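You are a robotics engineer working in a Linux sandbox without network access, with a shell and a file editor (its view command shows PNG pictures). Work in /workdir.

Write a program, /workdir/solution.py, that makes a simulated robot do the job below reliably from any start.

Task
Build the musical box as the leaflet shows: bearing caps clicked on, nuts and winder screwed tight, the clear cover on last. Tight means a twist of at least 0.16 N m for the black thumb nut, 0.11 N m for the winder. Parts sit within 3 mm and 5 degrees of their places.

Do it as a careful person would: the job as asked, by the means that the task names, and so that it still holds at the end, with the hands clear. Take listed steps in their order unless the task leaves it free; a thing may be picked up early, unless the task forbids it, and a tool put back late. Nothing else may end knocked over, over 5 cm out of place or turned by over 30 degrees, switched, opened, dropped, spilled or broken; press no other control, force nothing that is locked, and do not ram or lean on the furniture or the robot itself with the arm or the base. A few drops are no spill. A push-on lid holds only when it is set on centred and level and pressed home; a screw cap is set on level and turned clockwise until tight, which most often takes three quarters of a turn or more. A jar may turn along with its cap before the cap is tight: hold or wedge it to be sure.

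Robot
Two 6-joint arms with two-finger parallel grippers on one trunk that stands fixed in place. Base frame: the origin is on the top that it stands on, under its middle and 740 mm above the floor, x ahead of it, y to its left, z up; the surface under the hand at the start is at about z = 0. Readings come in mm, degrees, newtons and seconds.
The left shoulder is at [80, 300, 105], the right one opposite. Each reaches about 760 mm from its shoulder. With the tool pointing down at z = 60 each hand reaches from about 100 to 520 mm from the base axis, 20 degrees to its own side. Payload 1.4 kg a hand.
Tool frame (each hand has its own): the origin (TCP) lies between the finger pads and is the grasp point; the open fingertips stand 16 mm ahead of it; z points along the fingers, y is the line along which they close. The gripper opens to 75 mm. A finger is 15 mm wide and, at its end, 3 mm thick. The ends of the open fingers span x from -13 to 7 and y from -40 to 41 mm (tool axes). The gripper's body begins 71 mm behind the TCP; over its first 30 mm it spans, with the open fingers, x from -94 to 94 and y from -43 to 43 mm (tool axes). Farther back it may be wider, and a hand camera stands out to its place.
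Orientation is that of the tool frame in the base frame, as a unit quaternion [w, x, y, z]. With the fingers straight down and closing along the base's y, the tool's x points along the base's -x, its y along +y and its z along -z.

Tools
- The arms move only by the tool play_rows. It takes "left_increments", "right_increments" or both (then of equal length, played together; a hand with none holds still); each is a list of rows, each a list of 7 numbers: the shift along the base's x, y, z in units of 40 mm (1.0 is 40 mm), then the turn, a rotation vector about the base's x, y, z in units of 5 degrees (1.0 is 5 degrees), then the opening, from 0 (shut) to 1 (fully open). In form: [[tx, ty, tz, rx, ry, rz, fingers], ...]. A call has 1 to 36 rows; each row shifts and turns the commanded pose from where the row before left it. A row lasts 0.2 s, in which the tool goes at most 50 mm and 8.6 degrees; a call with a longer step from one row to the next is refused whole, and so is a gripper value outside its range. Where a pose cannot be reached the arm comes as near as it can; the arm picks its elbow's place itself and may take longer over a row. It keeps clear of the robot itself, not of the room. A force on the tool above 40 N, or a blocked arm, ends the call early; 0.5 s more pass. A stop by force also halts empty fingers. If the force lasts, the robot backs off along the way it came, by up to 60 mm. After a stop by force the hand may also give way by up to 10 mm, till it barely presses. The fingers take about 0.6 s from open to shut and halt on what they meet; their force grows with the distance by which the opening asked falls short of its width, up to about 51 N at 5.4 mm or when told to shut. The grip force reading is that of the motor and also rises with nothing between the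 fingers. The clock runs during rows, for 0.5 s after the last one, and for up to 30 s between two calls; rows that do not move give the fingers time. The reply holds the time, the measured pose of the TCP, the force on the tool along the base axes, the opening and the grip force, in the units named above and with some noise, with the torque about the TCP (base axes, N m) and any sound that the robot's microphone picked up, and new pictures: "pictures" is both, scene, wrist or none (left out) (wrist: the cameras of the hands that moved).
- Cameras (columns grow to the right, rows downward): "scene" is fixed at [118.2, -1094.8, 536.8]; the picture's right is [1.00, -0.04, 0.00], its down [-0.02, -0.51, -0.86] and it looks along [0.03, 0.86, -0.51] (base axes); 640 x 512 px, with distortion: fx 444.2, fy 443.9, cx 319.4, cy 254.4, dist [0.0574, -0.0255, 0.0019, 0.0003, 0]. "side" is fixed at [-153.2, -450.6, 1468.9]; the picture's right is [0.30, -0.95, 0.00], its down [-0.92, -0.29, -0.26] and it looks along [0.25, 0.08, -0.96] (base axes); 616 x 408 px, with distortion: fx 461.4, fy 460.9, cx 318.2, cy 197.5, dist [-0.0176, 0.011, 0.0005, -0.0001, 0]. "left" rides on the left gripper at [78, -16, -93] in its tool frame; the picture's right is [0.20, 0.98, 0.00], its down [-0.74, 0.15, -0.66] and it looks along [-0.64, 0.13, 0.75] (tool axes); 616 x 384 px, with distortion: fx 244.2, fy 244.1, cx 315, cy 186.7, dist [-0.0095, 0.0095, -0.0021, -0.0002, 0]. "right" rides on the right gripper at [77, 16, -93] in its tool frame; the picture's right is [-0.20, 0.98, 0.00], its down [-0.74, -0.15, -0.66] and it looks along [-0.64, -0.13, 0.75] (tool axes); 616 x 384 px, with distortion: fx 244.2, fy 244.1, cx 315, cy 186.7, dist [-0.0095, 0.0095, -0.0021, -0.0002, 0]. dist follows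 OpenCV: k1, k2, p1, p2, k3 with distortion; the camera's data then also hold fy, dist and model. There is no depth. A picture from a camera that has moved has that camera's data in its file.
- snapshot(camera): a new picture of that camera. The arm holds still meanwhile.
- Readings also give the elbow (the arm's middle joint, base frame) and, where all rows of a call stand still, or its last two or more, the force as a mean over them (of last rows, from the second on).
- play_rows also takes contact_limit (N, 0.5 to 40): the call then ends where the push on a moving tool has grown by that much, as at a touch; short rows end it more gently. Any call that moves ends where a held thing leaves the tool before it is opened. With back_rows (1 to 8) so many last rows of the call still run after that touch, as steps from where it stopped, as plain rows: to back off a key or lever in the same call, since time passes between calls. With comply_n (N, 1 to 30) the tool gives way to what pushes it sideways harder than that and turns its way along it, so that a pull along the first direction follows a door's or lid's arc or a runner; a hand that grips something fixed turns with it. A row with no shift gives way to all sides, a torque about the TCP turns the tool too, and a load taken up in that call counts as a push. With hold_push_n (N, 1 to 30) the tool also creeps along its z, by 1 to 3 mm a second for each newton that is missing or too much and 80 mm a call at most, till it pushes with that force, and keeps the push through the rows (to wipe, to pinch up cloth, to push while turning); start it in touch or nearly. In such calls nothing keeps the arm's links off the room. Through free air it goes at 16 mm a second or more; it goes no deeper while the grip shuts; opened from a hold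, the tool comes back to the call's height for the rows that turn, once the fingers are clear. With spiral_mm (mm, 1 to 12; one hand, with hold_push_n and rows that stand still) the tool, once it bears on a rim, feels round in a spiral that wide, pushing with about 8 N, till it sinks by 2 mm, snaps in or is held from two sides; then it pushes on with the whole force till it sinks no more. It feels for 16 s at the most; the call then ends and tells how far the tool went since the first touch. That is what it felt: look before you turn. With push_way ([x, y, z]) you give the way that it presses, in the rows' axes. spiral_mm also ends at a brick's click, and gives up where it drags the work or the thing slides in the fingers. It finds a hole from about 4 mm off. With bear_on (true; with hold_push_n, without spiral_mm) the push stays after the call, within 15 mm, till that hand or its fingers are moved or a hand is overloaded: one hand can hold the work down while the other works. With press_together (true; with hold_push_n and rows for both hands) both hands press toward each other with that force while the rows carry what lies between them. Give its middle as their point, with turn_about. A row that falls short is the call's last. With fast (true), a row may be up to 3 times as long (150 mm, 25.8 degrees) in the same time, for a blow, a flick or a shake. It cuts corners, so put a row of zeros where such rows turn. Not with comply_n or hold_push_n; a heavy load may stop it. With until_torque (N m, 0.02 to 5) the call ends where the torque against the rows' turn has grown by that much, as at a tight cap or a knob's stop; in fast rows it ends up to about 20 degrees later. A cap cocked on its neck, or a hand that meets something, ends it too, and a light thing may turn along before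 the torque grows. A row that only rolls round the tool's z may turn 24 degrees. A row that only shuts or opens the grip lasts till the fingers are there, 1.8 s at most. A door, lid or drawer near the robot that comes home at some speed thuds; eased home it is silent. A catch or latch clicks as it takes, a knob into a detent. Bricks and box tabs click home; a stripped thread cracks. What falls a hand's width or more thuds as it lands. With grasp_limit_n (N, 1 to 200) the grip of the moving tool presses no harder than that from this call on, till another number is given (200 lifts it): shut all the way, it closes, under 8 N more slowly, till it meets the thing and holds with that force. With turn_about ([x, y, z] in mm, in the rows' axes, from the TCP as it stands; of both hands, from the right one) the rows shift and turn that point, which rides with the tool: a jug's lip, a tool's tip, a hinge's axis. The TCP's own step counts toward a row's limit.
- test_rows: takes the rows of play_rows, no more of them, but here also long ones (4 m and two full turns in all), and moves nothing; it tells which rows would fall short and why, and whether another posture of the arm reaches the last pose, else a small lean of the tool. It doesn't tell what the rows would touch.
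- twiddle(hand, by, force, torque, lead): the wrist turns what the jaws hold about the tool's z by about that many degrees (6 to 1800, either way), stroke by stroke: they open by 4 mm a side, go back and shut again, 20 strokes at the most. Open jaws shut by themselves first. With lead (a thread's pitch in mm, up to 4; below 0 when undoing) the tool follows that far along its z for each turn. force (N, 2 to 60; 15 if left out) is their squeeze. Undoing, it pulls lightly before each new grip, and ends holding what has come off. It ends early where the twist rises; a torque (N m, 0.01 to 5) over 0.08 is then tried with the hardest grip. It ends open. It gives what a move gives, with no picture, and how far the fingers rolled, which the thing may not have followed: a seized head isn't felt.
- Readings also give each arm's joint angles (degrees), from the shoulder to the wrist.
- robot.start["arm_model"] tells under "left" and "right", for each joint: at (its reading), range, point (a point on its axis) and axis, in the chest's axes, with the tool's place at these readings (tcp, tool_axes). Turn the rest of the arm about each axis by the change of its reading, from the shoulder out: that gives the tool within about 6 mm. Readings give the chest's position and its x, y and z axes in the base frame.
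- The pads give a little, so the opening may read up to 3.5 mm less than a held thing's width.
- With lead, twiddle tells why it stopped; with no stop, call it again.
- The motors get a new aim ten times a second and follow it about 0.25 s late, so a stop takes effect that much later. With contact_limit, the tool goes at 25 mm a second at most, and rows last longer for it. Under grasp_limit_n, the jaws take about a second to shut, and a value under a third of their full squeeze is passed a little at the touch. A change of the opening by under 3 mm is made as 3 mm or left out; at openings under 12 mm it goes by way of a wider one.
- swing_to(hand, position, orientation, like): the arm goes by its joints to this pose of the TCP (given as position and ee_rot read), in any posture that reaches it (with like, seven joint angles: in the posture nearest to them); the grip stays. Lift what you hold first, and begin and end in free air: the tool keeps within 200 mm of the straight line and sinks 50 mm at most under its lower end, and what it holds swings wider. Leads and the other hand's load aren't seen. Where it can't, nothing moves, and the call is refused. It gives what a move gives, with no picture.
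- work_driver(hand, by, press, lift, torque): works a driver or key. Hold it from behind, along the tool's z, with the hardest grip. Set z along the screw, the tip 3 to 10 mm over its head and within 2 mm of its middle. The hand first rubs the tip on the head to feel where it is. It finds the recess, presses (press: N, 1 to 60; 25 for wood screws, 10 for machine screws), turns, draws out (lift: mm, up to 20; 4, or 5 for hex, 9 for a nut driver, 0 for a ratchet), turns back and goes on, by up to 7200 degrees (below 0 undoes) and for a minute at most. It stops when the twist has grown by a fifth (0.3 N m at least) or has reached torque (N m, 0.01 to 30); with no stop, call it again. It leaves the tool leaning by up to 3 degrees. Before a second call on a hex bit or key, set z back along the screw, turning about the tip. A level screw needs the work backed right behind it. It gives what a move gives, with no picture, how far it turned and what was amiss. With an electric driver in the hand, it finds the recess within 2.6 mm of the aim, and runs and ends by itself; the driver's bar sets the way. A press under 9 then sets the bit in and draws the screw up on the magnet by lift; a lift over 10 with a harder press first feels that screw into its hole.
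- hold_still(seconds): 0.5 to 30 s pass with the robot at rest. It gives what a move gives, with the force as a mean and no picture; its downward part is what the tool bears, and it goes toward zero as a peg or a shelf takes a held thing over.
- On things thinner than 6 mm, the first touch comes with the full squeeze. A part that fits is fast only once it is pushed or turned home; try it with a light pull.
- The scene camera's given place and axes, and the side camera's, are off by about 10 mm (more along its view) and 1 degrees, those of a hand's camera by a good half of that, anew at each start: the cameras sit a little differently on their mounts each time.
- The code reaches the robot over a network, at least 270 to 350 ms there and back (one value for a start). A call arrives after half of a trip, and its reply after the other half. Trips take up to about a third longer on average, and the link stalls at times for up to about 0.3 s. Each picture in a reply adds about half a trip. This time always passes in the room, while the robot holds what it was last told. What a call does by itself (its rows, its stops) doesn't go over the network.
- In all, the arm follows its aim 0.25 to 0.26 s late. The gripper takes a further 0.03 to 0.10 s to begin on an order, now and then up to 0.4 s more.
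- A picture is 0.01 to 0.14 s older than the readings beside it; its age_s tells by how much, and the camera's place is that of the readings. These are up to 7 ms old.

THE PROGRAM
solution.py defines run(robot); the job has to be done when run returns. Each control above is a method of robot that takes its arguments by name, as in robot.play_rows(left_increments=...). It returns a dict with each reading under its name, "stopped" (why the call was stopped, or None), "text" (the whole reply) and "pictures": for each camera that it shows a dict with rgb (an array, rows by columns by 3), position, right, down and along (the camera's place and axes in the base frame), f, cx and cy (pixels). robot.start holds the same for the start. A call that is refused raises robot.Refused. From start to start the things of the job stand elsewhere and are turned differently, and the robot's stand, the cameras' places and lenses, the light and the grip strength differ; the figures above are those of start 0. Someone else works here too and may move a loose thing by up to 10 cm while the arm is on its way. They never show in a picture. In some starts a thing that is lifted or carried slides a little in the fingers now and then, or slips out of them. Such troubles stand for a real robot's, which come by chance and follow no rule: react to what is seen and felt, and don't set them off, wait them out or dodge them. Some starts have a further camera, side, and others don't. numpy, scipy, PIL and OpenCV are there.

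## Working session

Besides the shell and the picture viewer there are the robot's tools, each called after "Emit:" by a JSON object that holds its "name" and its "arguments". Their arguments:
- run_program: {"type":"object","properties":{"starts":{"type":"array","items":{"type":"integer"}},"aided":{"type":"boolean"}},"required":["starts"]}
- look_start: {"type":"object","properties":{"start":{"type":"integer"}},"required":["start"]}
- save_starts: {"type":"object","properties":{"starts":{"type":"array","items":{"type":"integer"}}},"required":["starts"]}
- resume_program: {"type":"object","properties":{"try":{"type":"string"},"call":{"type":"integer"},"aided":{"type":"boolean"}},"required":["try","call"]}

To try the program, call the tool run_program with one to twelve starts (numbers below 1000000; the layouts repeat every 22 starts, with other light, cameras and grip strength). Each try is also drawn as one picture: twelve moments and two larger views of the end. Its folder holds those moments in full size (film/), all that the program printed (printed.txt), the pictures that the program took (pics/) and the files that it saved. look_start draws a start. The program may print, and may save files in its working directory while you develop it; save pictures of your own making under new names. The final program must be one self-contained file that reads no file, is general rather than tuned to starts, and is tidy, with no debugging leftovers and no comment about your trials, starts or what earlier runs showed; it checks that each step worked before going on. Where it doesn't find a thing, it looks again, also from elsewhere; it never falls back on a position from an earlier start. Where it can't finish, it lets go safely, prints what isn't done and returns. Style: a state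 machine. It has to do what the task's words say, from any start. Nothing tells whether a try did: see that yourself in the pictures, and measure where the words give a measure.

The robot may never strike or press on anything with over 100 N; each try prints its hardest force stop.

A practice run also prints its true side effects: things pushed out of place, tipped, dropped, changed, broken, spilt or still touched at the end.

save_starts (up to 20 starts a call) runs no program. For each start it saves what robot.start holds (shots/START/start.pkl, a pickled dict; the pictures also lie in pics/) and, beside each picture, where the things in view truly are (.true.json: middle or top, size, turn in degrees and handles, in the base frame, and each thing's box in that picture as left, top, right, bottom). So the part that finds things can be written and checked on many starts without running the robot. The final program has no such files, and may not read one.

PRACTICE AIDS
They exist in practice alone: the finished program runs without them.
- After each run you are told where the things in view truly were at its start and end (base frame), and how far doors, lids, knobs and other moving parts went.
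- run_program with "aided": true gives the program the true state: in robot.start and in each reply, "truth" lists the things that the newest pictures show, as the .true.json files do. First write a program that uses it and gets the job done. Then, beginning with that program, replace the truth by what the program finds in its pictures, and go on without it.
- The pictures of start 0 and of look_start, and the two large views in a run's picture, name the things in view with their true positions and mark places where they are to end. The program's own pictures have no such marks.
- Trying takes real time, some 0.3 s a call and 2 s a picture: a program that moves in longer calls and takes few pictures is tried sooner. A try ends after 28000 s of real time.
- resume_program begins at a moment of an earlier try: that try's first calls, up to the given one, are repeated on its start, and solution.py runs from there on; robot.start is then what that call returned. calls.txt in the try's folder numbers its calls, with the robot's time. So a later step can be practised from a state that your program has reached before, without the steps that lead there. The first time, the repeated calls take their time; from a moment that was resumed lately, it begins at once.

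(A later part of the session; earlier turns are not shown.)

```bash
cd /workdir && cat src/i_eyes.py && cat s.sh && . ./s.sh && s 030_start40 462 560 230
```

```text
# ---------------------------------------------------------------- keeping track of things

ON_TABLE = variance(4, 4, 0.2, 0.3, 0.3, 5)
NUDGED = variance(0.4, 0.4, 0.05, 0.02, 0.02, 0.15)
IN_HAND = variance(1.0, 0.3, 0.5, 1.0, 1.5, 1.0)
SLIDING = variance(0.6, 0.05, 0.6, 0.2, 1.5, 0.2)
SLID = variance(4, 0.3, 4, 2, 12, 8)
ON_BASE = variance(0.7, 0.7, 5, 2.5, 2.5, 4)


class Eyes(Finder):
    """Keeps the belief in step with what the hands' cameras show. misses counts the pictures in a row that lacked the base."""

    def __init__(self, belief):
        super().__init__(belief)
        self.table, self.misses = Table(belief), 0

    def look(self, arm):
        picture = arm.picture()
        self.table.note(picture)
        return picture

    def see_base(self, picture):
        """Measures the base. Tells if it shows where it is believed to be."""
        belief = self.belief
        fit = belief.measure(picture, belief.base)
        if fit.share > 0.07 and (fit.support < 0.42 or fit.surprise > 4.5):
            belief.doubt(picture.arm)
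            belief.loosen(belief.base, ON_TABLE / 4)
            fit = belief.measure(picture, belief.base)
        seen = fit.share > 0.07 and fit.support > 0.38
        if seen:
            belief.learn(fit)
        self.misses = 0 if seen else self.misses + (fit.share > 0.07)
        return seen

    def see_load(self, picture, body):
        """Measures how a body sits in the fingers, where it may have slid. Tells if it shows there."""
        belief = self.belief
        belief.loosen(body, SLIDING)
        fit, wide = belief.measure(picture, body), belief.measure(picture, body, spread=SLID)
        if wide.support - 0.02 * wide.surprise ** 2 > fit.support + 0.05 or fit.support < min(0.42, wide.support - 0.1):
            belief.loosen(body, SLID)
            fit = wide
        seen = fit.share > 0.15 and fit.support > 0.38
        if seen:
            belief.learn(fit)
            self.check_ends(picture, body)
        return seen

    def see_lying(self, picture, body, least=0.6):
        """Measures a body where it is believed to lie. Tells if it is there."""
        fit = self.belief.measure(picture, body)
        seen = fit.merit() > least * LOOKS[body.name].least
        if seen:
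            self.belief.learn(fit)
        return seen

    def see_around(self, picture, point, reach, but):
        """Measures the things within some reach of a point."""
        for other in self.belief.placed(but):
            loose = other.name != "leaflet" and other.holder is None and other.seat is None
            if loose and other.shape.distance(apply(inv(other.T), [point]))[0] < reach:
                if other is self.belief.base:
                    self.see_base(picture)
                else:
                    self.belief.loosen(other, ON_TABLE / 4)
                    self.see_lying(picture, other, 0.9)

    def watch(self, picture, body):
        """Measures the body that is about to be taken, and looks for it nearby if it isn't there."""
        if not self.see_lying(picture, body):
            self.belief.lose(body)
            self.find([body], [picture], lambda places: np.linalg.norm(places - body.last, axis=1) < 150)
            raise Setback("it is not where it was")
        self.check_ends(picture, body)

    def check_ends(self, picture, body):
        """Makes sure that the cylinder's gear is at the end where it is believed to be."""
        if body.name == "cylinder":
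            T, others = self.belief.expect(picture, body)[0], self.belief.blockers(picture, body)
            here, there = (likeness(picture, CYLINDER, T @ shift(x) @ twin, others, ["black"])[0] for x, twin in zip((0, -4), HALF))
            if there > here + 0.25:
                self.belief.put(body, body.T @ HALF[1], IN_HAND * 9 if body.holder else ON_TABLE, body.holder)
                raise Setback("its gear is at the other end")

    def inspect(self, picture, body, views):
        """Where a body that was set on the base is seen to be, in the base's frame; None if it doesn't show there.

        The picture joins the earlier views of it."""
        self.see_base(picture)
        views.append((picture, self.belief.expect(picture, body)[0], self.belief.blockers(picture, body)))
        move, fits = settle(body.shape, body.own(ON_BASE), VIEW_ERROR / 3, *views)
        shown = [fit.support > 0.4 and likeness(fit.picture, body.shape, fit.T, fit.others)[0] > 0.15 for fit in fits if fit.share > 0.15]
        return body.seat @ twist(move) if sum(shown) > 0.4 * len(shown) else None
s () 
{ 
    awk -v a="$2" -v b="$3" '/^#[0-9]+ /{n=substr($1,2)+0} n>=a&&n<=b' runs/$1/log.txt | grep -v "wide\|spot" | cut -c1-${4:-210}
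}
#462 t1076 l n6 [15.5 -4.1 -0.2 -0.3  0.1  0. ] conta=5.0 -> p [333.8, -45.2, 191.6] F [0.3, -0.1, -0.9] M [0.0, -0.01, 0.04] gap 45.4 0.0  
#463 t1077 l n1 [0. 0. 0. 0. 0. 0.]  -> p [333.8, -45.7, 190.6] F [0.2, -0.6, 0.5] M [-0.02, -0.04, 0.0] gap 30.8 53.0  
#464 t1079 r n2 [0. 0. 0. 0. 0. 0.]  -> p [354.3, -64.4, 185.9] F [0.9, 0.2, -0.2] M [-0.03, 0.01, 0.01] gap 17.7 0.0  
#465 t1080 r n5 [-11.7 -43.4   3.4   0.1   0.1   0. ]  -> p [344.1, -107.0, 189.3] F [0.7, 0.2, 0.0] M [0.01, -0.03, -0.02] gap 17.7 0.0  
#467 t1085 r n15 [-169.4 -356.8  -19.3  -53.    59.7  -54.4]  -> p [175.1, -464.0, 170.7] F [-0.2, 0.5, -1.5] M [0.01, -0.03, -0.03] gap 17.7 0.2  
#468 t1086 l n1 [0. 0. 0. 0. 0. 0.] pictu=wrist -> p [333.9, -45.7, 190.7] F [0.0, -0.7, -0.3] M [0.03, 0.0, 0.03] gap 30.8 52.9  
    meas winder sup 0.63 share 0.73 surp 0.6 [0.96 1.   0.  ] [-0.12  0.34  0.41  0.22  0.2   0.12]
== PLAN winder  [call 468, setbacks 0, cpu 133, rss 304]
   leg INSERT left * last part at [357.38 -53.72 188.65] cpu 0.0
== INSERT winder  [call 468, setbacks 0, cpu 133, rss 304]
#472 t1096 l n36 [-83.4 281.6 -80.7 206.7  34.6 -90.7] pictu=wrist -> p [251.8, 235.1, 110.7] F [0.3, -0.4, 0.5] M [-0.02, -0.02, 0.01] gap 30.8 53.1  
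      off [ 1.03 -0.71 25.59] tilt 0.3
    meas winder sup 0.65 share 0.73 surp 1.6 [0.47 1.   0.  ] [ 0.11  0.05 -0.42  0.25  0.2  -0.48]
    meas base sup 0.66 share 0.43 surp 2.7 [] [ 1.35  1.74  0.64  0.31 -0.16  0.23]
#473 t1098 l n2 [-0.4  1.3 -0.7  0.4 -0.4  0.3] conta=15.0 -> p [251.4, 236.1, 110.2] F [0.2, 0.1, 0.2] M [0.02, 0.0, -0.03] gap 30.8 53.6  
      off [-0.11 -0.36 24.31] tilt 0.2
#474 t1100 l n3 [-0.   0.2 -9.2  0.1 -0.2  0.3] conta=8.0 pictu=wrist -> p [250.6, 235.8, 101.2] F [0.1, -0.1, 0.8] M [0.02, -0.01, 0.0] gap 30.8 52.9  
      off [-0.59 -0.59 15.34] tilt 0.4
    meas winder sup 0.65 share 0.73 surp 0.9 [0.49 1.   0.  ] [-0.01  0.22 -0.03  0.53  0.24 -0.18]
    meas base sup 0.63 share 0.40 surp 2.8 [] [-0.23 -0.45  0.52  0.07 -0.12 -0.12]
#475 t1102 l n6 [ 0.5 -0.1 -9.7  0.7 -0.  -0.1] conta=6.0 -> p [250.6, 236.5, 94.7] F [0.0, 0.6, 0.5] M [-0.03, 0.0, 0.05] gap 30.8 52.9 STOP row 5 (left hand): the force on the tool changed by as much as was asked; the c 
      off [-0.69  0.85  8.31] tilt 0.3
#476 t1115 l n2 [0. 0. 0. 0. 0. 0.] hold_=6.0 spira=4 push_=[0, 0, -1] -> p [241.9, 230.0, 87.3] F [-2.7, 3.3, 11.0] M [-0.38, -0.27, 0.04] gap 30.8 53.1  the left tool went since the first touch: [-8.4, -3.8, -1.0]
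      off [-8.53 -3.48  0.59] tilt 4.7
!! SETBACK it does not go in @ insert < insert
== RECOVER winder  [call 476, setbacks 1, cpu 135, rss 304]
#477 t1117 l n5 [ 0.3  0.3 30.  -0.   0.   0. ]  -> p [228.8, 218.5, 100.7] F [-0.5, 1.6, -9.9] M [0.3, 0.17, 0.02] gap 30.8 53.2  
== PLAN winder  [call 477, setbacks 1, cpu 135, rss 304]
   leg INSERT left * last part at [228.73 214.86  69.02] cpu 0.0
== INSERT winder  [call 477, setbacks 1, cpu 135, rss 304]
#481 t1128 l n35 [ 22.9  18.7   5.8 -26.9  40.8 236.4] pictu=wrist -> p [260.8, 235.7, 111.6] F [1.2, 0.5, 0.1] M [0.03, 0.0, -0.03] gap 29.9 53.0  
      off [ 8.46 -2.59 30.69] tilt 2.8
    meas winder sup 0.40 share 0.72 surp 4.0 [0.83 1.   0.  ] [ 0.03  0.78 -0.42  5.52  0.03 -0.02]
    meas base sup 0.16 share 0.36 surp 3.5 [] [ 0.93  3.31 -0.08  0.2  -0.13  0.22]
    meas base sup 0.18 share 0.38 surp 1.6 [] [0.35 5.49 0.2  0.52 0.35 2.02]
#482 t1130 l n4 [-9.6  2.9 -6.6 -3.1 -2.2  0.2] conta=15.0 -> p [251.0, 238.4, 105.0] F [0.2, -0.4, -0.5] M [0.01, -0.01, 0.0] gap 29.9 53.2  
      off [-0.28 -0.17 24.1 ] tilt 0.1
#483 t1131 l n3 [ 0.2  0.1 -9.  -0.  -0.1 -0. ] conta=8.0 pictu=wrist -> p [250.7, 238.4, 98.8] F [0.3, -0.9, -0.1] M [-0.01, 0.02, 0.03] gap 0.0 27.2 STOP row 2 (left hand): the held thing left the tool; the commanded pose is now
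!! SETBACK it slipped out of the fingers @ play < probe < glide < creep < insert < insert
== RECOVER winder  [call 483, setbacks 2, cpu 136, rss 304]
#484 t1133 l n5 [ 0.3  0.2 30.  -0.  -0.  -0. ]  -> p [251.5, 238.6, 128.8] F [-0.5, -0.4, -0.6] M [0.04, 0.0, 0.01] gap 0.0 27.2  
== LOCATE winder  [call 484, setbacks 2, cpu 136, rss 304]
== SEARCH winder  [call 484, setbacks 2, cpu 136, rss 304]
#486 t1138 l n17 [ -21.4    3.5   13.8   22.   -21.6 -117.5] pictu=wrist -> p [229.1, 242.7, 142.4] F [-0.1, 0.2, -0.7] M [0.01, 0.04, -0.01] gap 0.0 26.9  
    meas base sup 0.19 share 0.65 surp 3.6 [] [-5.77 -5.75  0.33  0.07 -0.07 -0.96]
    meas base sup 0.19 share 0.65 surp 2.8 [] [-4.44 -4.69  1.8   1.14 -1.14 -1.25]
    meas cover sup 0.66 share 0.37 surp 1.4 [0.52 0.99 0.4 ] [-2.04  0.06 -0.09 -0.19 -0.66 -0.08]
#488 t1143 l n8 [ -6.   56.7 -21.5 -19.9 -13.6 -48.4] pictu=wrist -> p [224.3, 300.0, 121.2] F [0.8, 0.1, -0.3] M [0.01, 0.01, -0.02] gap 0.0 26.8  
    meas base sup 0.21 share 0.49 surp 1.9 [] [-0.46 -3.63 -0.14  0.05  0.   -4.98]
    meas base sup 0.21 share 0.48 surp 1.8 [] [-3.59 -2.15  2.32 -0.46  0.72 -6.57]
    meas cover sup 0.64 share 0.71 surp 1.5 [0.51 1.   0.51] [ 1.47 -0.57 -1.5  -0.96 -0.05 -0.06]
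#490 t1147 l n9 [  76.4 -287.6  -22.2   18.8    7.8   19.1] pictu=wrist -> p [300.7, 12.7, 98.0] F [0.0, 1.2, -0.4] M [0.02, -0.03, -0.01] gap 0.0 26.7  
    meas base sup 0.28 share 0.17 surp 1.0 [] [-2.3  -0.18  0.24 -0.16 -0.1   1.72]
    meas base sup 0.29 share 0.17 surp 2.2 [] [-2.39 -1.11 -7.65 -0.56 -0.57  2.73]
#492 t1152 l n13 [-21.9  15.3   8.9 -10.9   5.4 -89.7] pictu=wrist -> p [279.3, 28.3, 107.5] F [0.6, 0.5, -0.5] M [0.03, -0.03, -0.01] gap 0.0 26.7  
    meas base sup 0.32 share 0.25 surp 2.6 [] [-3.01 -7.63  1.86  0.19 -0.21 -3.89]
    meas base sup 0.33 share 0.25 surp 1.9 [] [-5.35 -7.22  0.09  0.5  -0.06 -3.65]
#494 t1159 l n24 [ 14.1   8.2  -1.5  18.9 -25.6 177. ] pictu=wrist -> p [292.1, 36.2, 106.0] F [-1.2, 0.2, 0.2] M [-0.03, 0.01, 0.02] gap 0.0 27.2  
    meas base sup 0.20 share 0.56 surp 2.2 [] [-4.65 -3.09 -0.71  0.52  0.09 -1.51]
    meas base sup 0.19 share 0.57 surp 2.0 [] [-9.97 -1.69 -1.39 -0.95  0.66  5.6 ]
    SEEK True 16 guesses 5 s
        0.30 False [273.75  35.5   51.34] up [ 0.28 -0.38  0.88]
        0.27 False [275.94  35.73  55.92] up [-0.63  0.11 -0.77]
        0.26 True [273.07  47.46  39.84] up [-0.    0.96 -0.28]
        0.20 False [277.63  51.71  48.17] up [ 0.07  0.98 -0.2 ]
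== PLAN winder  [call 494, setbacks 2, cpu 147, rss 304]
   leg GRASP right 1 [164.  64.   0.] part at [269.62  40.87  38.63] cpu 0.5
== GRASP winder  [call 494, setbacks 2, cpu 147, rss 304]
#498 t1170 l n13 [-117.4  427.6   64.    -9.     7.6   12.8]  -> p [177.4, 463.8, 169.3] F [0.2, 0.1, 0.8] M [-0.02, -0.03, 0.05] gap 0.0 27.5  
#500 t1176 r n20 [112.6 490.6 -76.9  29.4 -25.6 142.4] pictu=wrist -> p [286.6, 28.4, 94.9] F [-1.3, -1.1, -0.7] M [0.04, -0.04, 0.03] gap 45.8 0.1  
    meas winder sup 0.37 share 0.86 surp 3.7 [0.74 1.   0.  ] [ 3.77 -0.37  2.27  4.32 -0.87 12.88]
    meas base sup 0.30 share 0.46 surp 1.9 [] [-6.95 -2.79 -0.13 -0.33 -0.07  5.62]
    meas base sup 0.34 share 0.40 surp 3.0 [] [-15.61   1.7   -0.52  -0.1    0.18  12.92]
#501 t1178 r n3 [-5.3  0.6 -4.2 -0.2 -4.2 12.9] pictu=wrist -> p [282.0, 28.0, 92.3] F [-1.1, -1.1, 1.4] M [-0.01, -0.02, 0.0] gap 45.8 0.0  
    meas winder sup 0.27 share 0.86 surp 1.5 [0.69 1.   0.  ] [-2.07  1.88  1.27  0.1   0.78  0.83]
#502 t1180 r n2 [ 1.  -0.6 -2.5  0.2 -0.8  0.5] conta=15.0 -> p [279.4, 28.0, 90.4] F [-0.2, -0.3, 1.7] M [0.04, 0.01, -0.01] gap 45.6 0.0  
#503 t1181 r n2 [ 3.6 -0.5 -0.7 -0.1 -1.7  0. ] conta=15.0 -> p [278.9, 26.5, 88.5] F [-1.2, 1.1, 1.3] M [0.01, 0.06, 0.0] gap 45.6 0.1  
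#504 t1182 r n2 [ 4.   1.   1.2 -0.  -1.   0.1] conta=15.0 -> p [281.2, 26.9, 90.3] F [-2.7, -0.2, 1.5] M [0.0, 0.0, 0.03] gap 45.5 0.0  
#505 t1184 r n6 [ -2.4  -0.5 -21.2   0.1  -0.1   0.2] conta=5.0 -> p [275.3, 25.6, 86.9] F [-1.4, -0.9, 1.0] M [0.02, 0.01, 0.0] gap 45.8 0.1 STOP row 3 (right hand): the force on the tool changed by as much as was asked; the  
!! SETBACK the fingers met something on their way down @ take < grasp
== RECOVER winder  [call 505, setbacks 3, cpu 149, rss 304]
#506 t1186 r n5 [ 0.1 -0.2 30.   0.   0.   0. ]  -> p [277.1, 26.2, 114.1] F [0.4, 0.2, -0.8] M [0.02, 0.02, -0.01] gap 45.8 0.0  
== FIND_BASE winder  [call 506, setbacks 3, cpu 149, rss 304]
#508 t1192 r n25 [-256.7 -464.1   56.1  -21.2   24.8 -183.4] pictu=wrist -> p [22.8, -438.2, 172.6] F [-0.4, -0.5, 0.6] M [0.01, 0.01, 0.02] gap 0.0 37.2  
#510 t1195 r n8 [117.4  19.3  -2.4  -0.1  -0.4  49.7] pictu=wrist -> p [138.8, -418.3, 169.5] F [0.1, -0.3, 0.6] M [-0.01, -0.02, 0.01] gap 0.0 37.0  
#512 t1198 r n8 [ 63.8 103.3   0.7   0.2  -0.   50.1] pictu=wrist -> p [203.0, -316.2, 170.8] F [-1.0, 0.4, -0.2] M [0.0, -0.01, -0.01] gap 0.0 37.1  
#514 t1202 r n8 [-39.8 115.8  -0.6  -0.3   0.   50.2] pictu=wrist -> p [161.6, -199.1, 170.4] F [0.1, 0.6, -0.5] M [-0.01, -0.03, 0.01] gap 0.0 37.4  
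#516 t1205 r n8 [-111.6   42.2   -0.2    0.2   -0.1   49.9] pictu=wrist -> p [50.4, -158.0, 169.8] F [0.3, -1.4, -0.7] M [0.0, -0.02, 0.02] gap 0.0 36.7  
#520 t1209 r n8 [137.5 165.4 -34.6   0.9   4.3 -29.9] pictu=wrist -> p [187.9, 7.6, 134.7] F [0.8, 1.1, 0.2] M [-0.01, 0.01, -0.02] gap 0.0 36.5  
#522 t1212 r n5 [ 136.6 -105.3    0.5   -0.1    0.4  -29.9] pictu=wrist -> p [323.8, -97.9, 135.6] F [0.9, 1.1, 0.9] M [0.02, 0.03, -0.04] gap 0.0 36.8  
#524 t1214 r n6 [  68.9 -188.1   -0.4    0.3   -0.2  -35.1] pictu=wrist -> p [394.7, -284.9, 137.1] F [-1.5, 0.1, 0.4] M [0.02, -0.01, 0.0] gap 0.0 37.1  
#526 t1218 r n7 [ -70.8 -218.2   -1.9   -0.     0.3  -40.1] pictu=wrist -> p [325.0, -503.6, 135.0] F [-0.2, 0.8, 0.4] M [-0.01, 0.0, 0.0] gap 0.0 36.8  
#528 t1220 r n5 [-150.3   39.8   35.     1.1   -1.   -39.9]  -> p [172.9, -464.4, 170.9] F [0.5, -1.0, 0.2] M [0.01, 0.04, 0.03] gap 0.0 37.2  
#530 t1225 l n17 [  29.5 -289.4    0.9    1.2    0.3 -120.1] pictu=wrist -> p [206.3, 175.5, 171.9] F [0.5, -0.6, -0.8] M [0.01, -0.03, 0.0] gap 0.0 26.8  
#532 t1228 l n7 [-114.5  -66.1   -1.7    0.3   -0.1  -40.4] pictu=wrist -> p [91.5, 108.9, 169.3] F [-0.1, 0.0, 1.1] M [0.01, 0.01, -0.01] gap 0.0 27.1  
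  FOUND base [275.87  80.98   0.04] yaw 12 merit 0.49
  find took 3 s
== LOCATE winder  [call 532, setbacks 3, cpu 154, rss 304]
== SEARCH winder  [call 532, setbacks 3, cpu 154, rss 304]
#534 t1235 l n9 [166.3 -51.1 -23.4  -0.7   0.7  58. ] pictu=wrist -> p [257.2, 58.8, 146.4] F [-0.5, 1.4, -0.1] M [0.0, 0.03, 0.02] gap 0.0 27.0  
    meas base sup 0.62 share 0.45 surp 2.2 [] [-1.61  0.65  0.21  0.04  0.4  -0.02]
    meas cylinder rest sup 0.63 share 0.05 surp 1.4 [1.   0.67 0.6 ] [-0.31  2.08  0.14 -0.    0.01 -2.64]
    meas cover sup 0.63 share 0.58 surp 1.3 [0.57 0.99 0.59] [-0.56 -0.92 -0.33 -0.24 -0.25  0.12]
#536 t1240 l n11 [ 47.4  44.7 -19.8 -24.4   4.  -67.9] pictu=wrist -> p [305.4, 102.3, 125.2] F [1.0, -0.8, 0.5] M [0.03, -0.02, -0.01] gap 0.0 27.4  
    meas base sup 0.60 share 0.44 surp 1.6 [] [-0.83 -0.72 -0.07 -0.12 -0.01 -0.1 ]
    meas cylinder rest sup 0.58 share 0.94 surp 1.4 [0.64 0.99 0.87] [-1.52  1.56  0.51  0.02  0.38 -0.17]
    meas cover sup 0.65 share 0.23 surp 2.7 [0.58 0.98 0.69] [ 0.94  1.21 -0.97  0.07  0.59  0.42]
#538 t1245 l n7 [-181.5 -129.3  -18.6   20.3   -8.    38.2] pictu=wrist -> p [123.9, -28.2, 108.0] F [-0.4, 0.8, 0.2] M [0.03, 0.02, 0.04] gap 0.0 27.0  
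    meas cylinder rest sup 0.75 share 0.54 surp 1.1 [1.   0.97 0.84] [-0.   -2.4  -0.09 -0.07  0.01  0.71]
#540 t1247 l n2 [ 0.5 21.8 33.2  0.9 -0.1  0.2] pictu=wrist -> p [124.3, -5.0, 138.4] F [0.4, -0.9, -0.1] M [-0.03, 0.0, 0.02] gap 0.0 27.2  
#542 t1250 l n5 [-43.8  56.7  15.1  -9.9  -5.1  29.5] pictu=wrist -> p [81.5, 49.9, 154.7] F [0.0, -0.6, 0.6] M [-0.02, 0.02, -0.02] gap 0.0 26.7  
#544 t1255 l n16 [  -7.7 -105.    -0.6  -21.7   22.9 -106.8] pictu=wrist -> p [72.7, -53.4, 155.7] F [-0.2, -0.2, 0.2] M [0.02, -0.01, 0.01] gap 0.0 27.2  
    SEEK False 16 guesses 3 s
        0.07 False [-13.84 -35.53  95.64] up [ 0.04 -0.98  0.2 ]
        0.06 False [-12.8  -29.53  94.88] up [0.98 0.2  0.08]
        0.05 False [-12.65 -31.73 102.51] up [-0.48  0.3   0.83]
        0.05 False [-17.38 -37.41  91.26] up [ 0.26  0.61 -0.75]
  FOUND winder [108.97 -19.08   9.77] yaw -7 merit 0.29
  find took 3 s
== PLAN winder  [call 544, setbacks 3, cpu 166, rss 304]
#546 test 21 right hand would fall short: row 14, 15, 16, 17, 18, 19, 20, 21 (row 14: the arm would meet the other arm; short by 12.0 mm and 3.0 degrees; no clear posture reaches the last pose from here; it does w
#547 test 23 right hand would fall short: row 15, 16, 17, 18, 19, 20, 21, 22, 23 (row 15: the arm would meet the other arm; short by 27.0 mm and 8.0 degrees; no clear posture reaches the last pose from here; it do
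   leg GRASP left *  part at [108.97 -19.08   9.77] cpu 1.2
== GRASP winder  [call 547, setbacks 3, cpu 167, rss 304]
#549 t1267 l n9 [  37.4   21.3 -105.1    1.7   -7.    62.5] pictu=wrist -> p [108.9, -32.5, 49.5] F [0.4, 0.4, 0.1] M [-0.02, 0.0, 0.02] gap 45.4 0.1  
    meas winder sup 0.36 share 0.57 surp 2.3 [0.   0.98 0.77] [ 5.37 -1.27 -4.99  0.07  9.75 -2.9 ]
  find took 2 s
!! SETBACK it is not where it was @ watch < take < grasp
== RECOVER winder  [call 549, setbacks 4, cpu 170, rss 304]
#550 t1271 l n5 [ 0.3  0.4 30.  -0.   0.  -0. ]  -> p [110.8, -32.3, 79.1] F [0.9, -0.2, -0.2] M [-0.01, 0.0, -0.01] gap 45.4 0.1  
== LOCATE winder  [call 550, setbacks 4, cpu 170, rss 304]
== SEARCH winder  [call 550, setbacks 4, cpu 170, rss 304]
#552 t1273 l n5 [-3.1 26.8 68.6 25.5  0.2 16.6] pictu=wrist -> p [107.1, -5.1, 148.9] F [-0.1, 1.9, -0.4] M [-0.02, 0.01, -0.03] gap 45.4 0.1  
    meas base sup 0.66 share 0.32 surp 1.0 [] [-0.34 -0.63 -0.19 -0.01 -0.03 -0.06]
    meas cylinder rest sup 0.77 share 0.63 surp 0.7 [1.   1.   0.93] [ 0.48  0.8   0.14  0.03  0.17 -0.05]
    meas wheel sup 0.71 share 0.95 surp 0.6 [0.93 1.   1.  ] [-0.84  1.    0.36 -0.02  0.02  0.02]
#554 t1278 l n11 [ 63.4  15.3 -19.9 -19.6  14.9 -68.1] pictu=wrist -> p [172.0, 10.5, 127.8] F [-0.2, -1.3, 0.2] M [0.05, -0.02, 0.02] gap 45.4 0.1  
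    meas base sup 0.84 share 0.01 surp 0.8 [] [-0.56 -0.07 -0.01 -0.01  0.06 -0.03]
    meas cylinder rest sup 0.65 share 0.97 surp 1.0 [0.94 0.97 0.83] [-0.22  0.86  0.49  0.06  0.26 -0.16]
    meas wheel sup 0.75 share 0.96 surp 0.3 [0.73 1.   1.  ] [ 0.29 -0.57 -0.18  0.02  0.03 -0.19]
#556 t1283 l n16 [-149.   102.6  -33.7   25.   -17.1  106.8] pictu=wrist -> p [22.3, 111.7, 95.7] F [-0.5, -0.3, 0.0] M [-0.01, -0.01, 0.01] gap 45.4 0.2  
```

```bash
cd /workdir && . ./s.sh && s 030_start43 108 200 200 | grep -v "meas\|cpu" | head -120
```

```text
#109 t232 r n12 [-31.8 290.   54.1   8.7   1.   58.8] pictu=wrist -> p [244.3, 156.6, 111.9] F [-1.1, -1.3, -0.9] M [0.0, 0.0, -0.03] gap 26.0 49.0  
      off [-1.2   1.82 30.04] tilt 0.0
!! SETBACK the arm does not reach there @ reading_for < probe < align < insert < insert
#110 t234 r n3 [ 0.1 -0.1 15.  -0.   0.  -0. ]  -> p [245.4, 154.7, 125.9] F [-0.8, -2.1, -0.6] M [0.0, 0.01, 0.04] gap 26.0 49.9  
#112 test 23 left hand would fall short: row 9, 10, 11, 12, 13, 14, 15, 16, 17, 18, 19, 20, 21, 22, 23 (row 9: the arm would meet the other arm; short by 22.0 mm and 6.0 degrees; no clear posture reac
#115 t240 r n11 [-140.8 -185.3  -75.4   -5.2    1.     0. ] pictu=wrist -> p [103.7, -28.6, 50.6] F [-0.3, 0.7, 0.7] M [-0.02, -0.03, -0.02] gap 26.0 49.9  
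#116 t242 r n3 [  0.7  -1.6 -16.1  -1.6   0.1  -0.2]  -> p [103.6, -31.7, 34.0] F [0.1, 0.0, -0.1] M [0.0, -0.01, 0.01] gap 26.0 49.5  
#117 t244 r n7 [  0.7   1.5 -11.5   0.2  -0.2  -0. ] conta=4.0 -> p [104.4, -30.6, 29.1] F [-0.1, 0.0, 0.3] M [-0.01, 0.0, -0.02] gap 26.0 50.3 STOP row 5 (right hand): the force on the tool changed b
#118 t245 r n2 [0. 0. 0. 0. 0. 0.]  -> p [105.6, -30.7, 28.7] F [0.5, -0.7, 0.5] M [0.02, 0.02, 0.02] gap 37.0 0.2  
#119 t247 r n4 [ 0.2 -0.1 30.   0.  -0.  -0. ] pictu=wrist -> p [106.4, -31.2, 58.5] F [0.6, 0.0, 0.1] M [0.02, 0.03, -0.01] gap 37.0 0.1  
#120 test 23 left hand would fall short: row 15, 16, 17, 18, 19, 20, 21, 22, 23 (row 15: the arm would meet the other arm; short by 17.0 mm and 5.0 degrees; no clear posture reaches the last pose from
#123 t254 r n20 [  68.3 -432.6  111.5    2.5   12.2 -145.9]  -> p [173.2, -465.1, 170.1] F [-1.2, 1.3, -0.4] M [0.01, 0.02, -0.01] gap 37.0 0.1  
#125 t261 l n26 [ -79.7 -525.8 -111.   -10.3  -17.8 -144.3] pictu=wrist -> p [96.6, -60.3, 62.3] F [0.1, 1.0, -0.4] M [-0.01, 0.01, -0.01] gap 41.2 0.1  
#126 t263 l n2 [-1.   1.3 -8.7 -0.6 -0.3 -1.5] pictu=wrist -> p [95.8, -59.0, 53.3] F [-0.1, -1.1, 0.2] M [0.01, -0.01, 0.04] gap 41.2 0.0  
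#127 t265 l n5 [  0.3  -0.1 -19.1  -0.3  -0.3   0.3] conta=5.0 -> p [95.3, -59.1, 35.3] F [0.3, 0.1, 0.7] M [0.02, -0.01, -0.01] gap 41.2 0.0  
#128 t266 l n1 [0. 0. 0. 0. 0. 0.]  -> p [95.0, -58.9, 34.9] F [0.1, -0.2, 1.1] M [0.02, -0.02, -0.01] gap 26.0 50.0  
#129 t268 l n4 [ 0.2  0.6 30.1 -0.  -0.   0. ] pictu=wrist -> p [95.8, -59.4, 63.0] F [-0.3, -0.5, 0.0] M [0.03, 0.0, 0.0] gap 26.0 49.8  
#133 t274 l n10 [150.7 196.5  47.5   2.4  -3.2   0.7] pictu=wrist -> p [247.2, 135.5, 113.1] F [-0.2, -0.3, -1.7] M [0.0, 0.02, 0.01] gap 26.0 50.7  
      off [ 1.17 -0.59 29.89] tilt 0.4
#134 t275 l n2 [-1.   2.3 -3.4 -2.7  0.4 -0.4] conta=15.0 -> p [245.3, 137.9, 109.2] F [0.7, -1.0, 0.0] M [-0.01, 0.0, 0.01] gap 26.0 50.3  
      off [-0.84  0.53 25.53] tilt 0.1
#135 t277 l n3 [ 1.  -0.2 -8.5  0.1  0.1 -0.2] conta=8.0 pictu=wrist -> p [245.9, 139.6, 100.4] F [0.1, -0.8, 0.2] M [0.03, -0.02, 0.02] gap 26.0 50.2  
      off [-0.63  2.09 16.88] tilt 0.4
#136 t279 l n2 [ 0.7 -1.  -1.3 -0.8 -0.3  0.4] conta=15.0 -> p [247.3, 138.9, 99.2] F [0.0, -0.1, 0.6] M [-0.01, 0.01, 0.0] gap 26.0 50.1  
      off [ 0.68  0.76 15.19] tilt 0.1
#137 t280 l n2 [-0.7 -0.3 -0.1 -0.1  0.1 -0. ] conta=15.0 -> p [246.3, 138.7, 98.8] F [0.3, 0.0, -0.8] M [0.04, 0.01, 0.01] gap 26.0 50.0  
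      off [-0.37  0.6  14.83] tilt 0.1
#138 t282 l n5 [ 0.4 -0.2 -7.7 -0.1 -0.1  0. ] conta=6.0 -> p [246.6, 138.2, 92.6] F [-0.2, -0.9, 0.4] M [0.0, 0.01, 0.0] gap 26.0 50.4  
      off [-0.08  0.16  8.6 ] tilt 0.0
#139 t283 l n6 [  0.   -0.2 -11.6  -0.    0.   -0. ] conta=6.0 -> p [246.4, 138.8, 89.5] F [-1.3, 0.3, 1.5] M [0.03, 0.03, 0.01] gap 26.0 49.6 STOP row 3 (left hand): the force on the tool changed by 
      off [-0.19  0.75  5.43] tilt 0.2
#140 t285 l n11 [  0.1  -0.3 -18.   -0.    0.    0. ] conta=14 -> p [245.9, 138.5, 89.1] F [-0.3, 1.0, 2.5] M [-0.03, 0.0, 0.03] gap 26.0 50.0 STOP row 4 (left hand): the force on the tool changed by 
      off [-0.76  0.47  5.07] tilt 0.1
#141 t288 l n13 [  0.1  -0.4 -23.6  -0.    0.   -0. ] conta=25 -> p [244.7, 138.9, 87.8] F [-0.9, 2.9, 14.8] M [-0.05, 0.07, -0.01] gap 26.0 50.4 STOP row 8 (left hand): the force on the tool changed 
      off [-1.82  0.63  3.6 ] tilt 0.7
#142 t290 l n16 [  0.1  -0.5 -29.6  -0.    0.   -0. ] conta=37 -> p [244.3, 139.6, 87.1] F [-1.4, 2.3, 16.2] M [-0.08, 0.12, -0.07] gap 26.0 49.7 STOP row 8 (left hand): the force on the tool passed i
      off [-2.17  0.97  2.75] tilt 1.3
#143 t292 l n9 [ 2.3 -1.  14.   1.2  0.5 -0.6] conta=10.0 -> p [245.8, 139.7, 96.1] F [-0.2, -0.1, -0.6] M [-0.02, 0.02, -0.02] gap 26.0 49.3  stops so far: 1, the hardest at 48 N
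      off [-1.22  1.55 12.31] tilt 0.7
!! SETBACK it does not click @ insert < insert
#144 t294 l n5 [-0.1  0.5 30.   0.  -0.   0. ]  -> p [245.0, 140.1, 125.1] F [0.3, 0.9, -0.6] M [0.01, 0.04, 0.05] gap 26.0 50.3  stops so far: 1, the hardest at 48 N
#146 t297 l n2 [  1.5  -1.4 -14.   -0.3  -0.8  -0.3] pictu=wrist -> p [246.0, 139.3, 112.5] F [0.2, 0.1, 0.0] M [-0.04, -0.01, 0.01] gap 26.0 49.6  stops so far: 1, the hardest at 48 N
      off [-0.65  1.15 28.62] tilt 0.3
#147 t299 l n4 [  0.5  -0.8 -11.3  -0.8  -0.   -0. ] conta=8.0 pictu=wrist -> p [247.5, 138.5, 101.4] F [0.0, -0.8, -0.1] M [0.0, 0.0, -0.03] gap 26.0 50.4  stops so far: 1, the hardest at 48 N
      off [ 1.24  0.82 17.28] tilt 0.7
#148 t301 l n2 [-0.9  0.2 -2.2 -0.8  0.4  0. ] conta=15.0 -> p [246.1, 138.7, 98.1] F [-0.2, -0.2, 1.6] M [0.02, 0.0, 0.01] gap 26.0 50.3  stops so far: 1, the hardest at 48 N
      off [-0.57  0.43 14.05] tilt 0.2
#149 t302 l n2 [ 0.5  0.   1.1  0.1 -0.2 -0.3] conta=15.0 -> p [246.6, 138.6, 99.0] F [0.3, -0.8, -0.9] M [-0.02, -0.03, 0.0] gap 26.0 50.3  stops so far: 1, the hardest at 48 N
      off [-0.03  0.13 14.88] tilt 0.4
#150 t304 l n5 [ 0.   0.  -7.8  0.4 -0.   0.2] conta=6.0 -> p [246.5, 139.3, 92.1] F [0.3, 0.9, 0.1] M [0.04, -0.03, -0.04] gap 26.0 50.2  stops so far: 1, the hardest at 48 N
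      off [-0.25  1.04  8.07] tilt 0.2
#151 t306 l n6 [  0.   -0.2 -11.1  -0.    0.    0. ] conta=6.0 -> p [246.7, 138.3, 89.7] F [-0.4, 1.0, 0.9] M [-0.03, 0.02, 0.01] gap 26.0 50.2 STOP row 4 (left hand): the force on the tool changed by
      off [0.14 0.06 5.53] tilt 0.4
#152 t307 l n11 [  0.1  -0.3 -18.   -0.    0.    0. ] conta=14 -> p [246.6, 138.8, 89.3] F [0.3, 0.1, 2.2] M [-0.03, 0.01, 0.05] gap 26.0 50.1 STOP row 4 (left hand): the force on the tool changed by 
      off [-0.01  0.43  5.12] tilt 0.5
#153 t310 l n13 [  0.1  -0.4 -23.5  -0.    0.    0. ] conta=25 -> p [245.7, 139.7, 88.0] F [-1.5, 2.0, 14.6] M [-0.06, 0.06, 0.0] gap 26.0 49.8 STOP row 8 (left hand): the force on the tool changed by
      off [-0.98  1.21  3.81] tilt 0.6
#154 t312 l n16 [  0.1  -0.4 -29.6  -0.    0.    0. ] conta=37 -> p [244.9, 140.2, 87.0] F [0.0, 2.7, 16.4] M [-0.11, 0.03, 0.0] gap 26.0 49.8 STOP row 8 (left hand): the force on the tool passed its 
      off [-1.63  1.28  2.59] tilt 1.5
#155 t315 l n9 [ 1.7 -1.5 14.2  1.4  0.5 -0.7] conta=10.0 -> p [246.3, 138.9, 96.2] F [0.1, 0.4, 0.0] M [0.01, 0.01, 0.05] gap 26.0 49.9  stops so far: 2, the hardest at 48 N
      off [-0.63  0.86 12.37] tilt 0.7
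!! SETBACK it does not click @ insert < insert
#156 t317 l n5 [-0.1  0.5 30.   0.  -0.   0. ]  -> p [244.7, 140.0, 125.8] F [-0.5, 0.4, 0.1] M [-0.03, -0.02, -0.02] gap 26.0 49.2  stops so far: 2, the hardest at 48 N
#158 t319 l n2 [  1.8  -1.2 -14.6  -0.4  -0.9  -0.2] pictu=wrist -> p [245.0, 138.8, 112.4] F [0.8, 0.5, 0.6] M [-0.02, 0.0, 0.02] gap 26.0 50.2  stops so far: 2, the hardest at 48 N
      off [-1.63  0.74 28.51] tilt 0.5
#159 t321 l n2 [ 1.3 -0.6 -2.2 -0.9 -0.5  0.2] conta=15.0 -> p [247.0, 138.9, 109.4] F [0.0, -0.6, 0.2] M [0.02, -0.02, 0.0] gap 26.0 50.0  stops so far: 2, the hardest at 48 N
      off [ 0.69  1.28 25.32] tilt 0.2
#160 t323 l n3 [-0.6 -0.8 -8.2 -0.2  0.1 -0.1] conta=8.0 pictu=wrist -> p [246.1, 138.1, 104.0] F [-0.1, 0.9, 0.1] M [0.01, 0.01, 0.03] gap 26.0 49.6 STOP row 3 (left hand): the force on the tool chan
      off [-0.08  0.49 19.81] tilt 0.4
!! SETBACK the arm was stopped on its way @ glide < creep < insert < insert
#161 t325 l n5 [-0.1  0.5 30.   0.  -0.   0. ]  -> p [246.8, 138.3, 133.5] F [-0.9, -0.3, 0.0] M [-0.04, 0.02, 0.0] gap 26.0 50.3  stops so far: 2, the hardest at 48 N
#166 t331 l n10 [-117.6 -236.6  -74.2   -4.4    6.2   18.8] pictu=wrist -> p [127.6, -99.5, 58.5] F [-0.4, 0.4, -0.5] M [0.01, -0.02, 0.0] gap 26.0 49.9  stops so far: 2, the hardest at 48 N
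#167 t333 l n3 [  1.5   1.1 -15.3   0.6   0.    0.1]  -> p [129.4, -98.0, 43.8] F [0.6, 0.9, 0.0] M [0.02, 0.01, -0.01] gap 26.0 49.8  stops so far: 2, the hardest at 48 N
#168 t335 l n8 [ -0.3  -0.7 -12.6  -0.1   0.4  -0.2] conta=4.0 -> p [129.1, -97.0, 37.3] F [0.3, 0.7, -0.2] M [-0.02, -0.03, 0.01] gap 26.0 50.2 STOP row 6 (left hand): the force on the tool changed b
#169 t336 l n2 [0. 0. 0. 0. 0. 0.]  -> p [129.7, -97.8, 37.5] F [0.4, 0.6, -0.1] M [0.02, 0.02, 0.01] gap 37.0 0.1  stops so far: 2, the hardest at 48 N
#170 t338 l n4 [ 0.1  0.6 30.1 -0.  -0.   0. ] pictu=wrist -> p [130.1, -97.0, 66.5] F [0.2, -1.0, -0.6] M [0.0, 0.0, -0.04] gap 37.0 0.1  stops so far: 2, the hardest at 48 N
#171 test 22 right hand would fall short: row 14, 15, 16, 21, 22 (row 14: the arm would meet the other arm; short by 20.0 mm and 6.0 degrees; no clear posture reaches the last pose from here; it does 
#175 t347 l n20 [ 44.6 560.8 103.5  -8.4  23.7 125.9]  -> p [175.4, 462.9, 173.4] F [0.4, 0.9, 1.2] M [0.01, 0.0, 0.03] gap 37.0 0.0  stops so far: 2, the hardest at 48 N
#178 t353 r n22 [ -35.6  395.2 -112.7    7.9  -10.1  163.8] pictu=wrist -> p [137.1, -71.4, 59.9] F [0.5, -0.9, -0.6] M [-0.01, 0.01, -0.02] gap 41.0 0.2  stops so far: 2, the hardest at 48 N
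#179 t355 r n2 [ -1.1  -0.4 -12.4   0.4  -0.1   1.7] pictu=wrist -> p [136.9, -72.7, 46.7] F [-0.9, 0.6, -1.1] M [-0.01, -0.05, 0.01] gap 41.0 0.2  stops so far: 2, the hardest at 48 N
#180 t357 r n5 [ -0.6   0.8 -18.8  -0.1   0.   -0.2] conta=5.0 -> p [135.8, -70.6, 28.4] F [-0.4, -0.5, 0.7] M [-0.04, 0.0, 0.0] gap 41.0 0.1  stops so far: 2, the hardest at 48 N
#181 t359 r n1 [0. 0. 0. 0. 0. 0.]  -> p [135.3, -70.2, 27.9] F [0.9, 0.0, 2.0] M [-0.03, 0.04, 0.02] gap 26.0 50.0  stops so far: 2, the hardest at 48 N
#182 t360 r n4 [ 0.2 -0.2 30.1  0.  -0.  -0. ] pictu=wrist -> p [136.7, -70.7, 56.1] F [0.1, 0.2, -0.9] M [0.02, 0.0, 0.01] gap 26.0 49.5  stops so far: 2, the hardest at 48 N
#186 t366 r n13 [141.7 -64.7  -6.1  -0.1   8.  -79.7] pictu=wrist -> p [278.0, -133.9, 51.4] F [-1.0, -0.7, -0.3] M [0.04, 0.03, 0.03] gap 26.0 50.1  stops so far: 2, the hardest at 48 N
#187 t368 r n3 [ -0.7  -1.6 -17.6   2.3  -4.1   0.2]  -> p [277.0, -136.6, 33.3] F [0.1, 0.7, -0.3] M [0.0, 0.0, 0.03] gap 26.0 49.6  stops so far: 2, the hardest at 48 N
#188 t370 r n7 [  0.2   1.1 -11.5   0.1  -0.6   0.2] conta=4.0 -> p [278.1, -135.8, 27.2] F [0.0, -0.6, 1.2] M [0.02, -0.02, 0.01] gap 26.0 49.9 STOP row 6 (right hand): the force on the tool changed 
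#189 t372 r n2 [0. 0. 0. 0. 0. 0.]  -> p [277.6, -136.3, 27.2] F [0.5, -0.2, -0.3] M [-0.02, -0.02, -0.01] gap 37.0 0.0  stops so far: 2, the hardest at 48 N
#190 t373 r n4 [-0.  -0.1 30.1  0.  -0.  -0. ] pictu=wrist -> p [278.1, -137.0, 56.2] F [0.0, -1.0, -0.6] M [0.0, -0.05, -0.02] gap 37.0 0.2  stops so far: 2, the hardest at 48 N
!! SETBACK no hand can take it to its place @ set_down
#191 t376 r n5 [-0.  -0.1 30.1  0.  -0.   0. ]  -> p [278.2, -136.5, 85.9] F [-0.6, 0.7, -0.6] M [0.02, -0.01, -0.02] gap 37.0 0.0  stops so far: 2, the hardest at 48 N
#193 t378 r n2 [  0.4   0.7 -28.7  -2.4   2.8  -1.9] pictu=wrist -> p [276.8, -136.9, 58.1] F [0.7, 0.1, 1.4] M [-0.01, -0.01, 0.01] gap 41.0 0.1  stops so far: 2, the hardest at 48 N
#194 t380 r n2 [  1.1   2.  -12.   -0.3   0.    0.4] pictu=wrist -> p [278.4, -135.2, 46.9] F [0.0, -1.2, 0.7] M [0.01, 0.01, 0.02] gap 41.0 0.0  stops so far: 2, the hardest at 48 N
#195 t382 r n6 [ -0.4   0.2 -20.   -0.2   0.1   0.5] conta=5.0 -> p [278.0, -133.9, 26.2] F [1.1, -0.5, 1.2] M [0.0, -0.01, 0.02] gap 41.0 0.0  stops so far: 2, the hardest at 48 N
#196 t384 r n1 [0. 0. 0. 0. 0. 0.]  -> p [277.9, -133.9, 25.9] F [0.1, 0.3, 1.9] M [-0.03, -0.01, -0.01] gap 26.0 50.0  stops so far: 2, the hardest at 48 N
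#197 t385 r n4 [ 0.  -0.1 30.1  0.  -0.   0. ] pictu=wrist -> p [277.2, -133.4, 55.7] F [0.0, -0.4, 0.5] M [0.03, 0.0, 0.03] gap 26.0 50.0  stops so far: 2, the hardest at 48 N
#199 t390 r n13 [-31.8 289.4  52.7   8.8   1.9  60.1] pictu=wrist -> p [247.7, 156.1, 108.7] F [-0.6, -3.2, -1.2] M [0.01, 0.02, -0.01] gap 26.0 50.0  stops so far: 2, the hardest at 48 N
      off [ 2.26  0.6  27.44] tilt 0.2
#200 t392 r n2 [-2.5 -0.1 -2.1 -3.   0.1 -0.4] conta=15.0 -> p [245.8, 156.6, 107.1] F [0.3, -2.9, -0.9] M [0.04, 0.0, 0.02] gap 26.0 49.9  stops so far: 2, the hardest at 48 N
      off [ 0.46  1.25 26.48] tilt 0.5
```

```bash
cd /workdir && grep -h "^==\|^!!\|leg " runs/030_start43/log.txt | sed -n '14,110p' | cut -c1-150 | sed 's/, cpu.*//' | grep -v "== PLAN\|== RECOVER\|== LOCATE"
```

```text
   leg GRASP right 7 [ 268. -144.    0.] part at [ 347.12 -285.13    4.98] cpu 5.8
== GRASP cap  [call 69, setbacks 0
   leg SET_DOWN right * [ 268. -144.    0.] part at [ 344.38 -288.16   33.66] cpu 1.9
== SET_DOWN cap  [call 78, setbacks 0
   leg GRASP right 1 last part at [ 267.65 -143.14    0.03] cpu 0.0
== GRASP cap  [call 85, setbacks 0
   leg SET_DOWN right * [ 268. -144.    0.] part at [ 267.99 -144.14   28.43] cpu 0.6
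== SET_DOWN cap  [call 93, setbacks 0
   leg GRASP right 1 last part at [ 269.19 -143.55    0.04] cpu 0.0
== GRASP cap  [call 100, setbacks 0
   leg INSERT right * last part at [ 267.71 -144.11   28.14] cpu 0.0
== INSERT cap  [call 107, setbacks 0
!! SETBACK the arm does not reach there @ reading_for < probe < align < insert < insert
   leg SET_DOWN right * [100. -40.   0.] part at [236.84 148.78  96.67] cpu 0.6
== SET_DOWN cap  [call 112, setbacks 1
   leg GRASP left 1 last part at [ 99.78 -40.39   0.04] cpu 0.0
== GRASP cap  [call 120, setbacks 1
   leg INSERT left * last part at [ 99.32 -39.88  28.22] cpu 0.0
== INSERT cap  [call 129, setbacks 1
!! SETBACK it does not click @ insert < insert
   leg INSERT left * last part at [234.88 149.61  93.68] cpu 0.8
== INSERT cap  [call 144, setbacks 2
!! SETBACK it does not click @ insert < insert
   leg INSERT left * last part at [234.43 149.39  94.4 ] cpu 0.8
== INSERT cap  [call 156, setbacks 3
!! SETBACK the arm was stopped on its way @ glide < creep < insert < insert
   leg SET_DOWN left * [132. -80.   0.] part at [237.23 147.79 101.73] cpu 1.0
== SET_DOWN cap  [call 163, setbacks 4
   leg GRASP right 1 last part at [132.71 -79.29   0.02] cpu 0.7
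== GRASP cap  [call 171, setbacks 4
   leg SET_DOWN right * [ 268. -144.    0.] part at [131.71 -80.55  27.76] cpu 0.6
== SET_DOWN cap  [call 182, setbacks 4
!! SETBACK no hand can take it to its place @ set_down
   leg GRASP right 1 last part at [ 268.97 -144.36    0.02] cpu 0.8
== GRASP cap  [call 191, setbacks 5
   leg INSERT right * last part at [ 266.93 -142.88   29.09] cpu 0.0
== INSERT cap  [call 197, setbacks 5
!! SETBACK the arm does not reach there @ reading_for < probe < align < insert < insert
   leg SET_DOWN right * [100. -40.   0.] part at [236.42 148.03  83.54] cpu 0.8
== SET_DOWN cap  [call 204, setbacks 6
!! SETBACK no hand can take it to its place @ set_down
   leg GRASP right 10 [ 141.25 -175.96    5.  ] part at [ 177.3  -328.38    4.98] cpu 4.1
== GRASP cap  [call 215, setbacks 7
   leg SET_DOWN right * [ 141.25 -175.96    5.  ] part at [ 176.13 -328.97   35.15] cpu 3.2
== SET_DOWN cap  [call 225, setbacks 7
!! SETBACK no hand can take it to its place @ set_down
   leg GRASP right 15 [ 300. -264.    0.] part at [ 140.67 -175.66    4.99] cpu 1.7
== GRASP cap  [call 237, setbacks 8
   leg SET_DOWN right * [ 300. -264.    0.] part at [ 140.38 -175.7    32.39] cpu 1.5
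== SET_DOWN cap  [call 246, setbacks 8
!! SETBACK no hand can take it to its place @ set_down
   leg GRASP right 1 last part at [ 300.04 -265.61   -0.04] cpu 0.8
== GRASP cap  [call 253, setbacks 9
   leg SET_DOWN right * [ 260. -144.    0.] part at [ 299.5  -264.51   27.85] cpu 1.0
== SET_DOWN cap  [call 260, setbacks 9
!! SETBACK no hand can take it to its place @ set_down
   leg GRASP right 1 last part at [ 259.23 -142.56   -0.03] cpu 0.7
== GRASP cap  [call 268, setbacks 10
```

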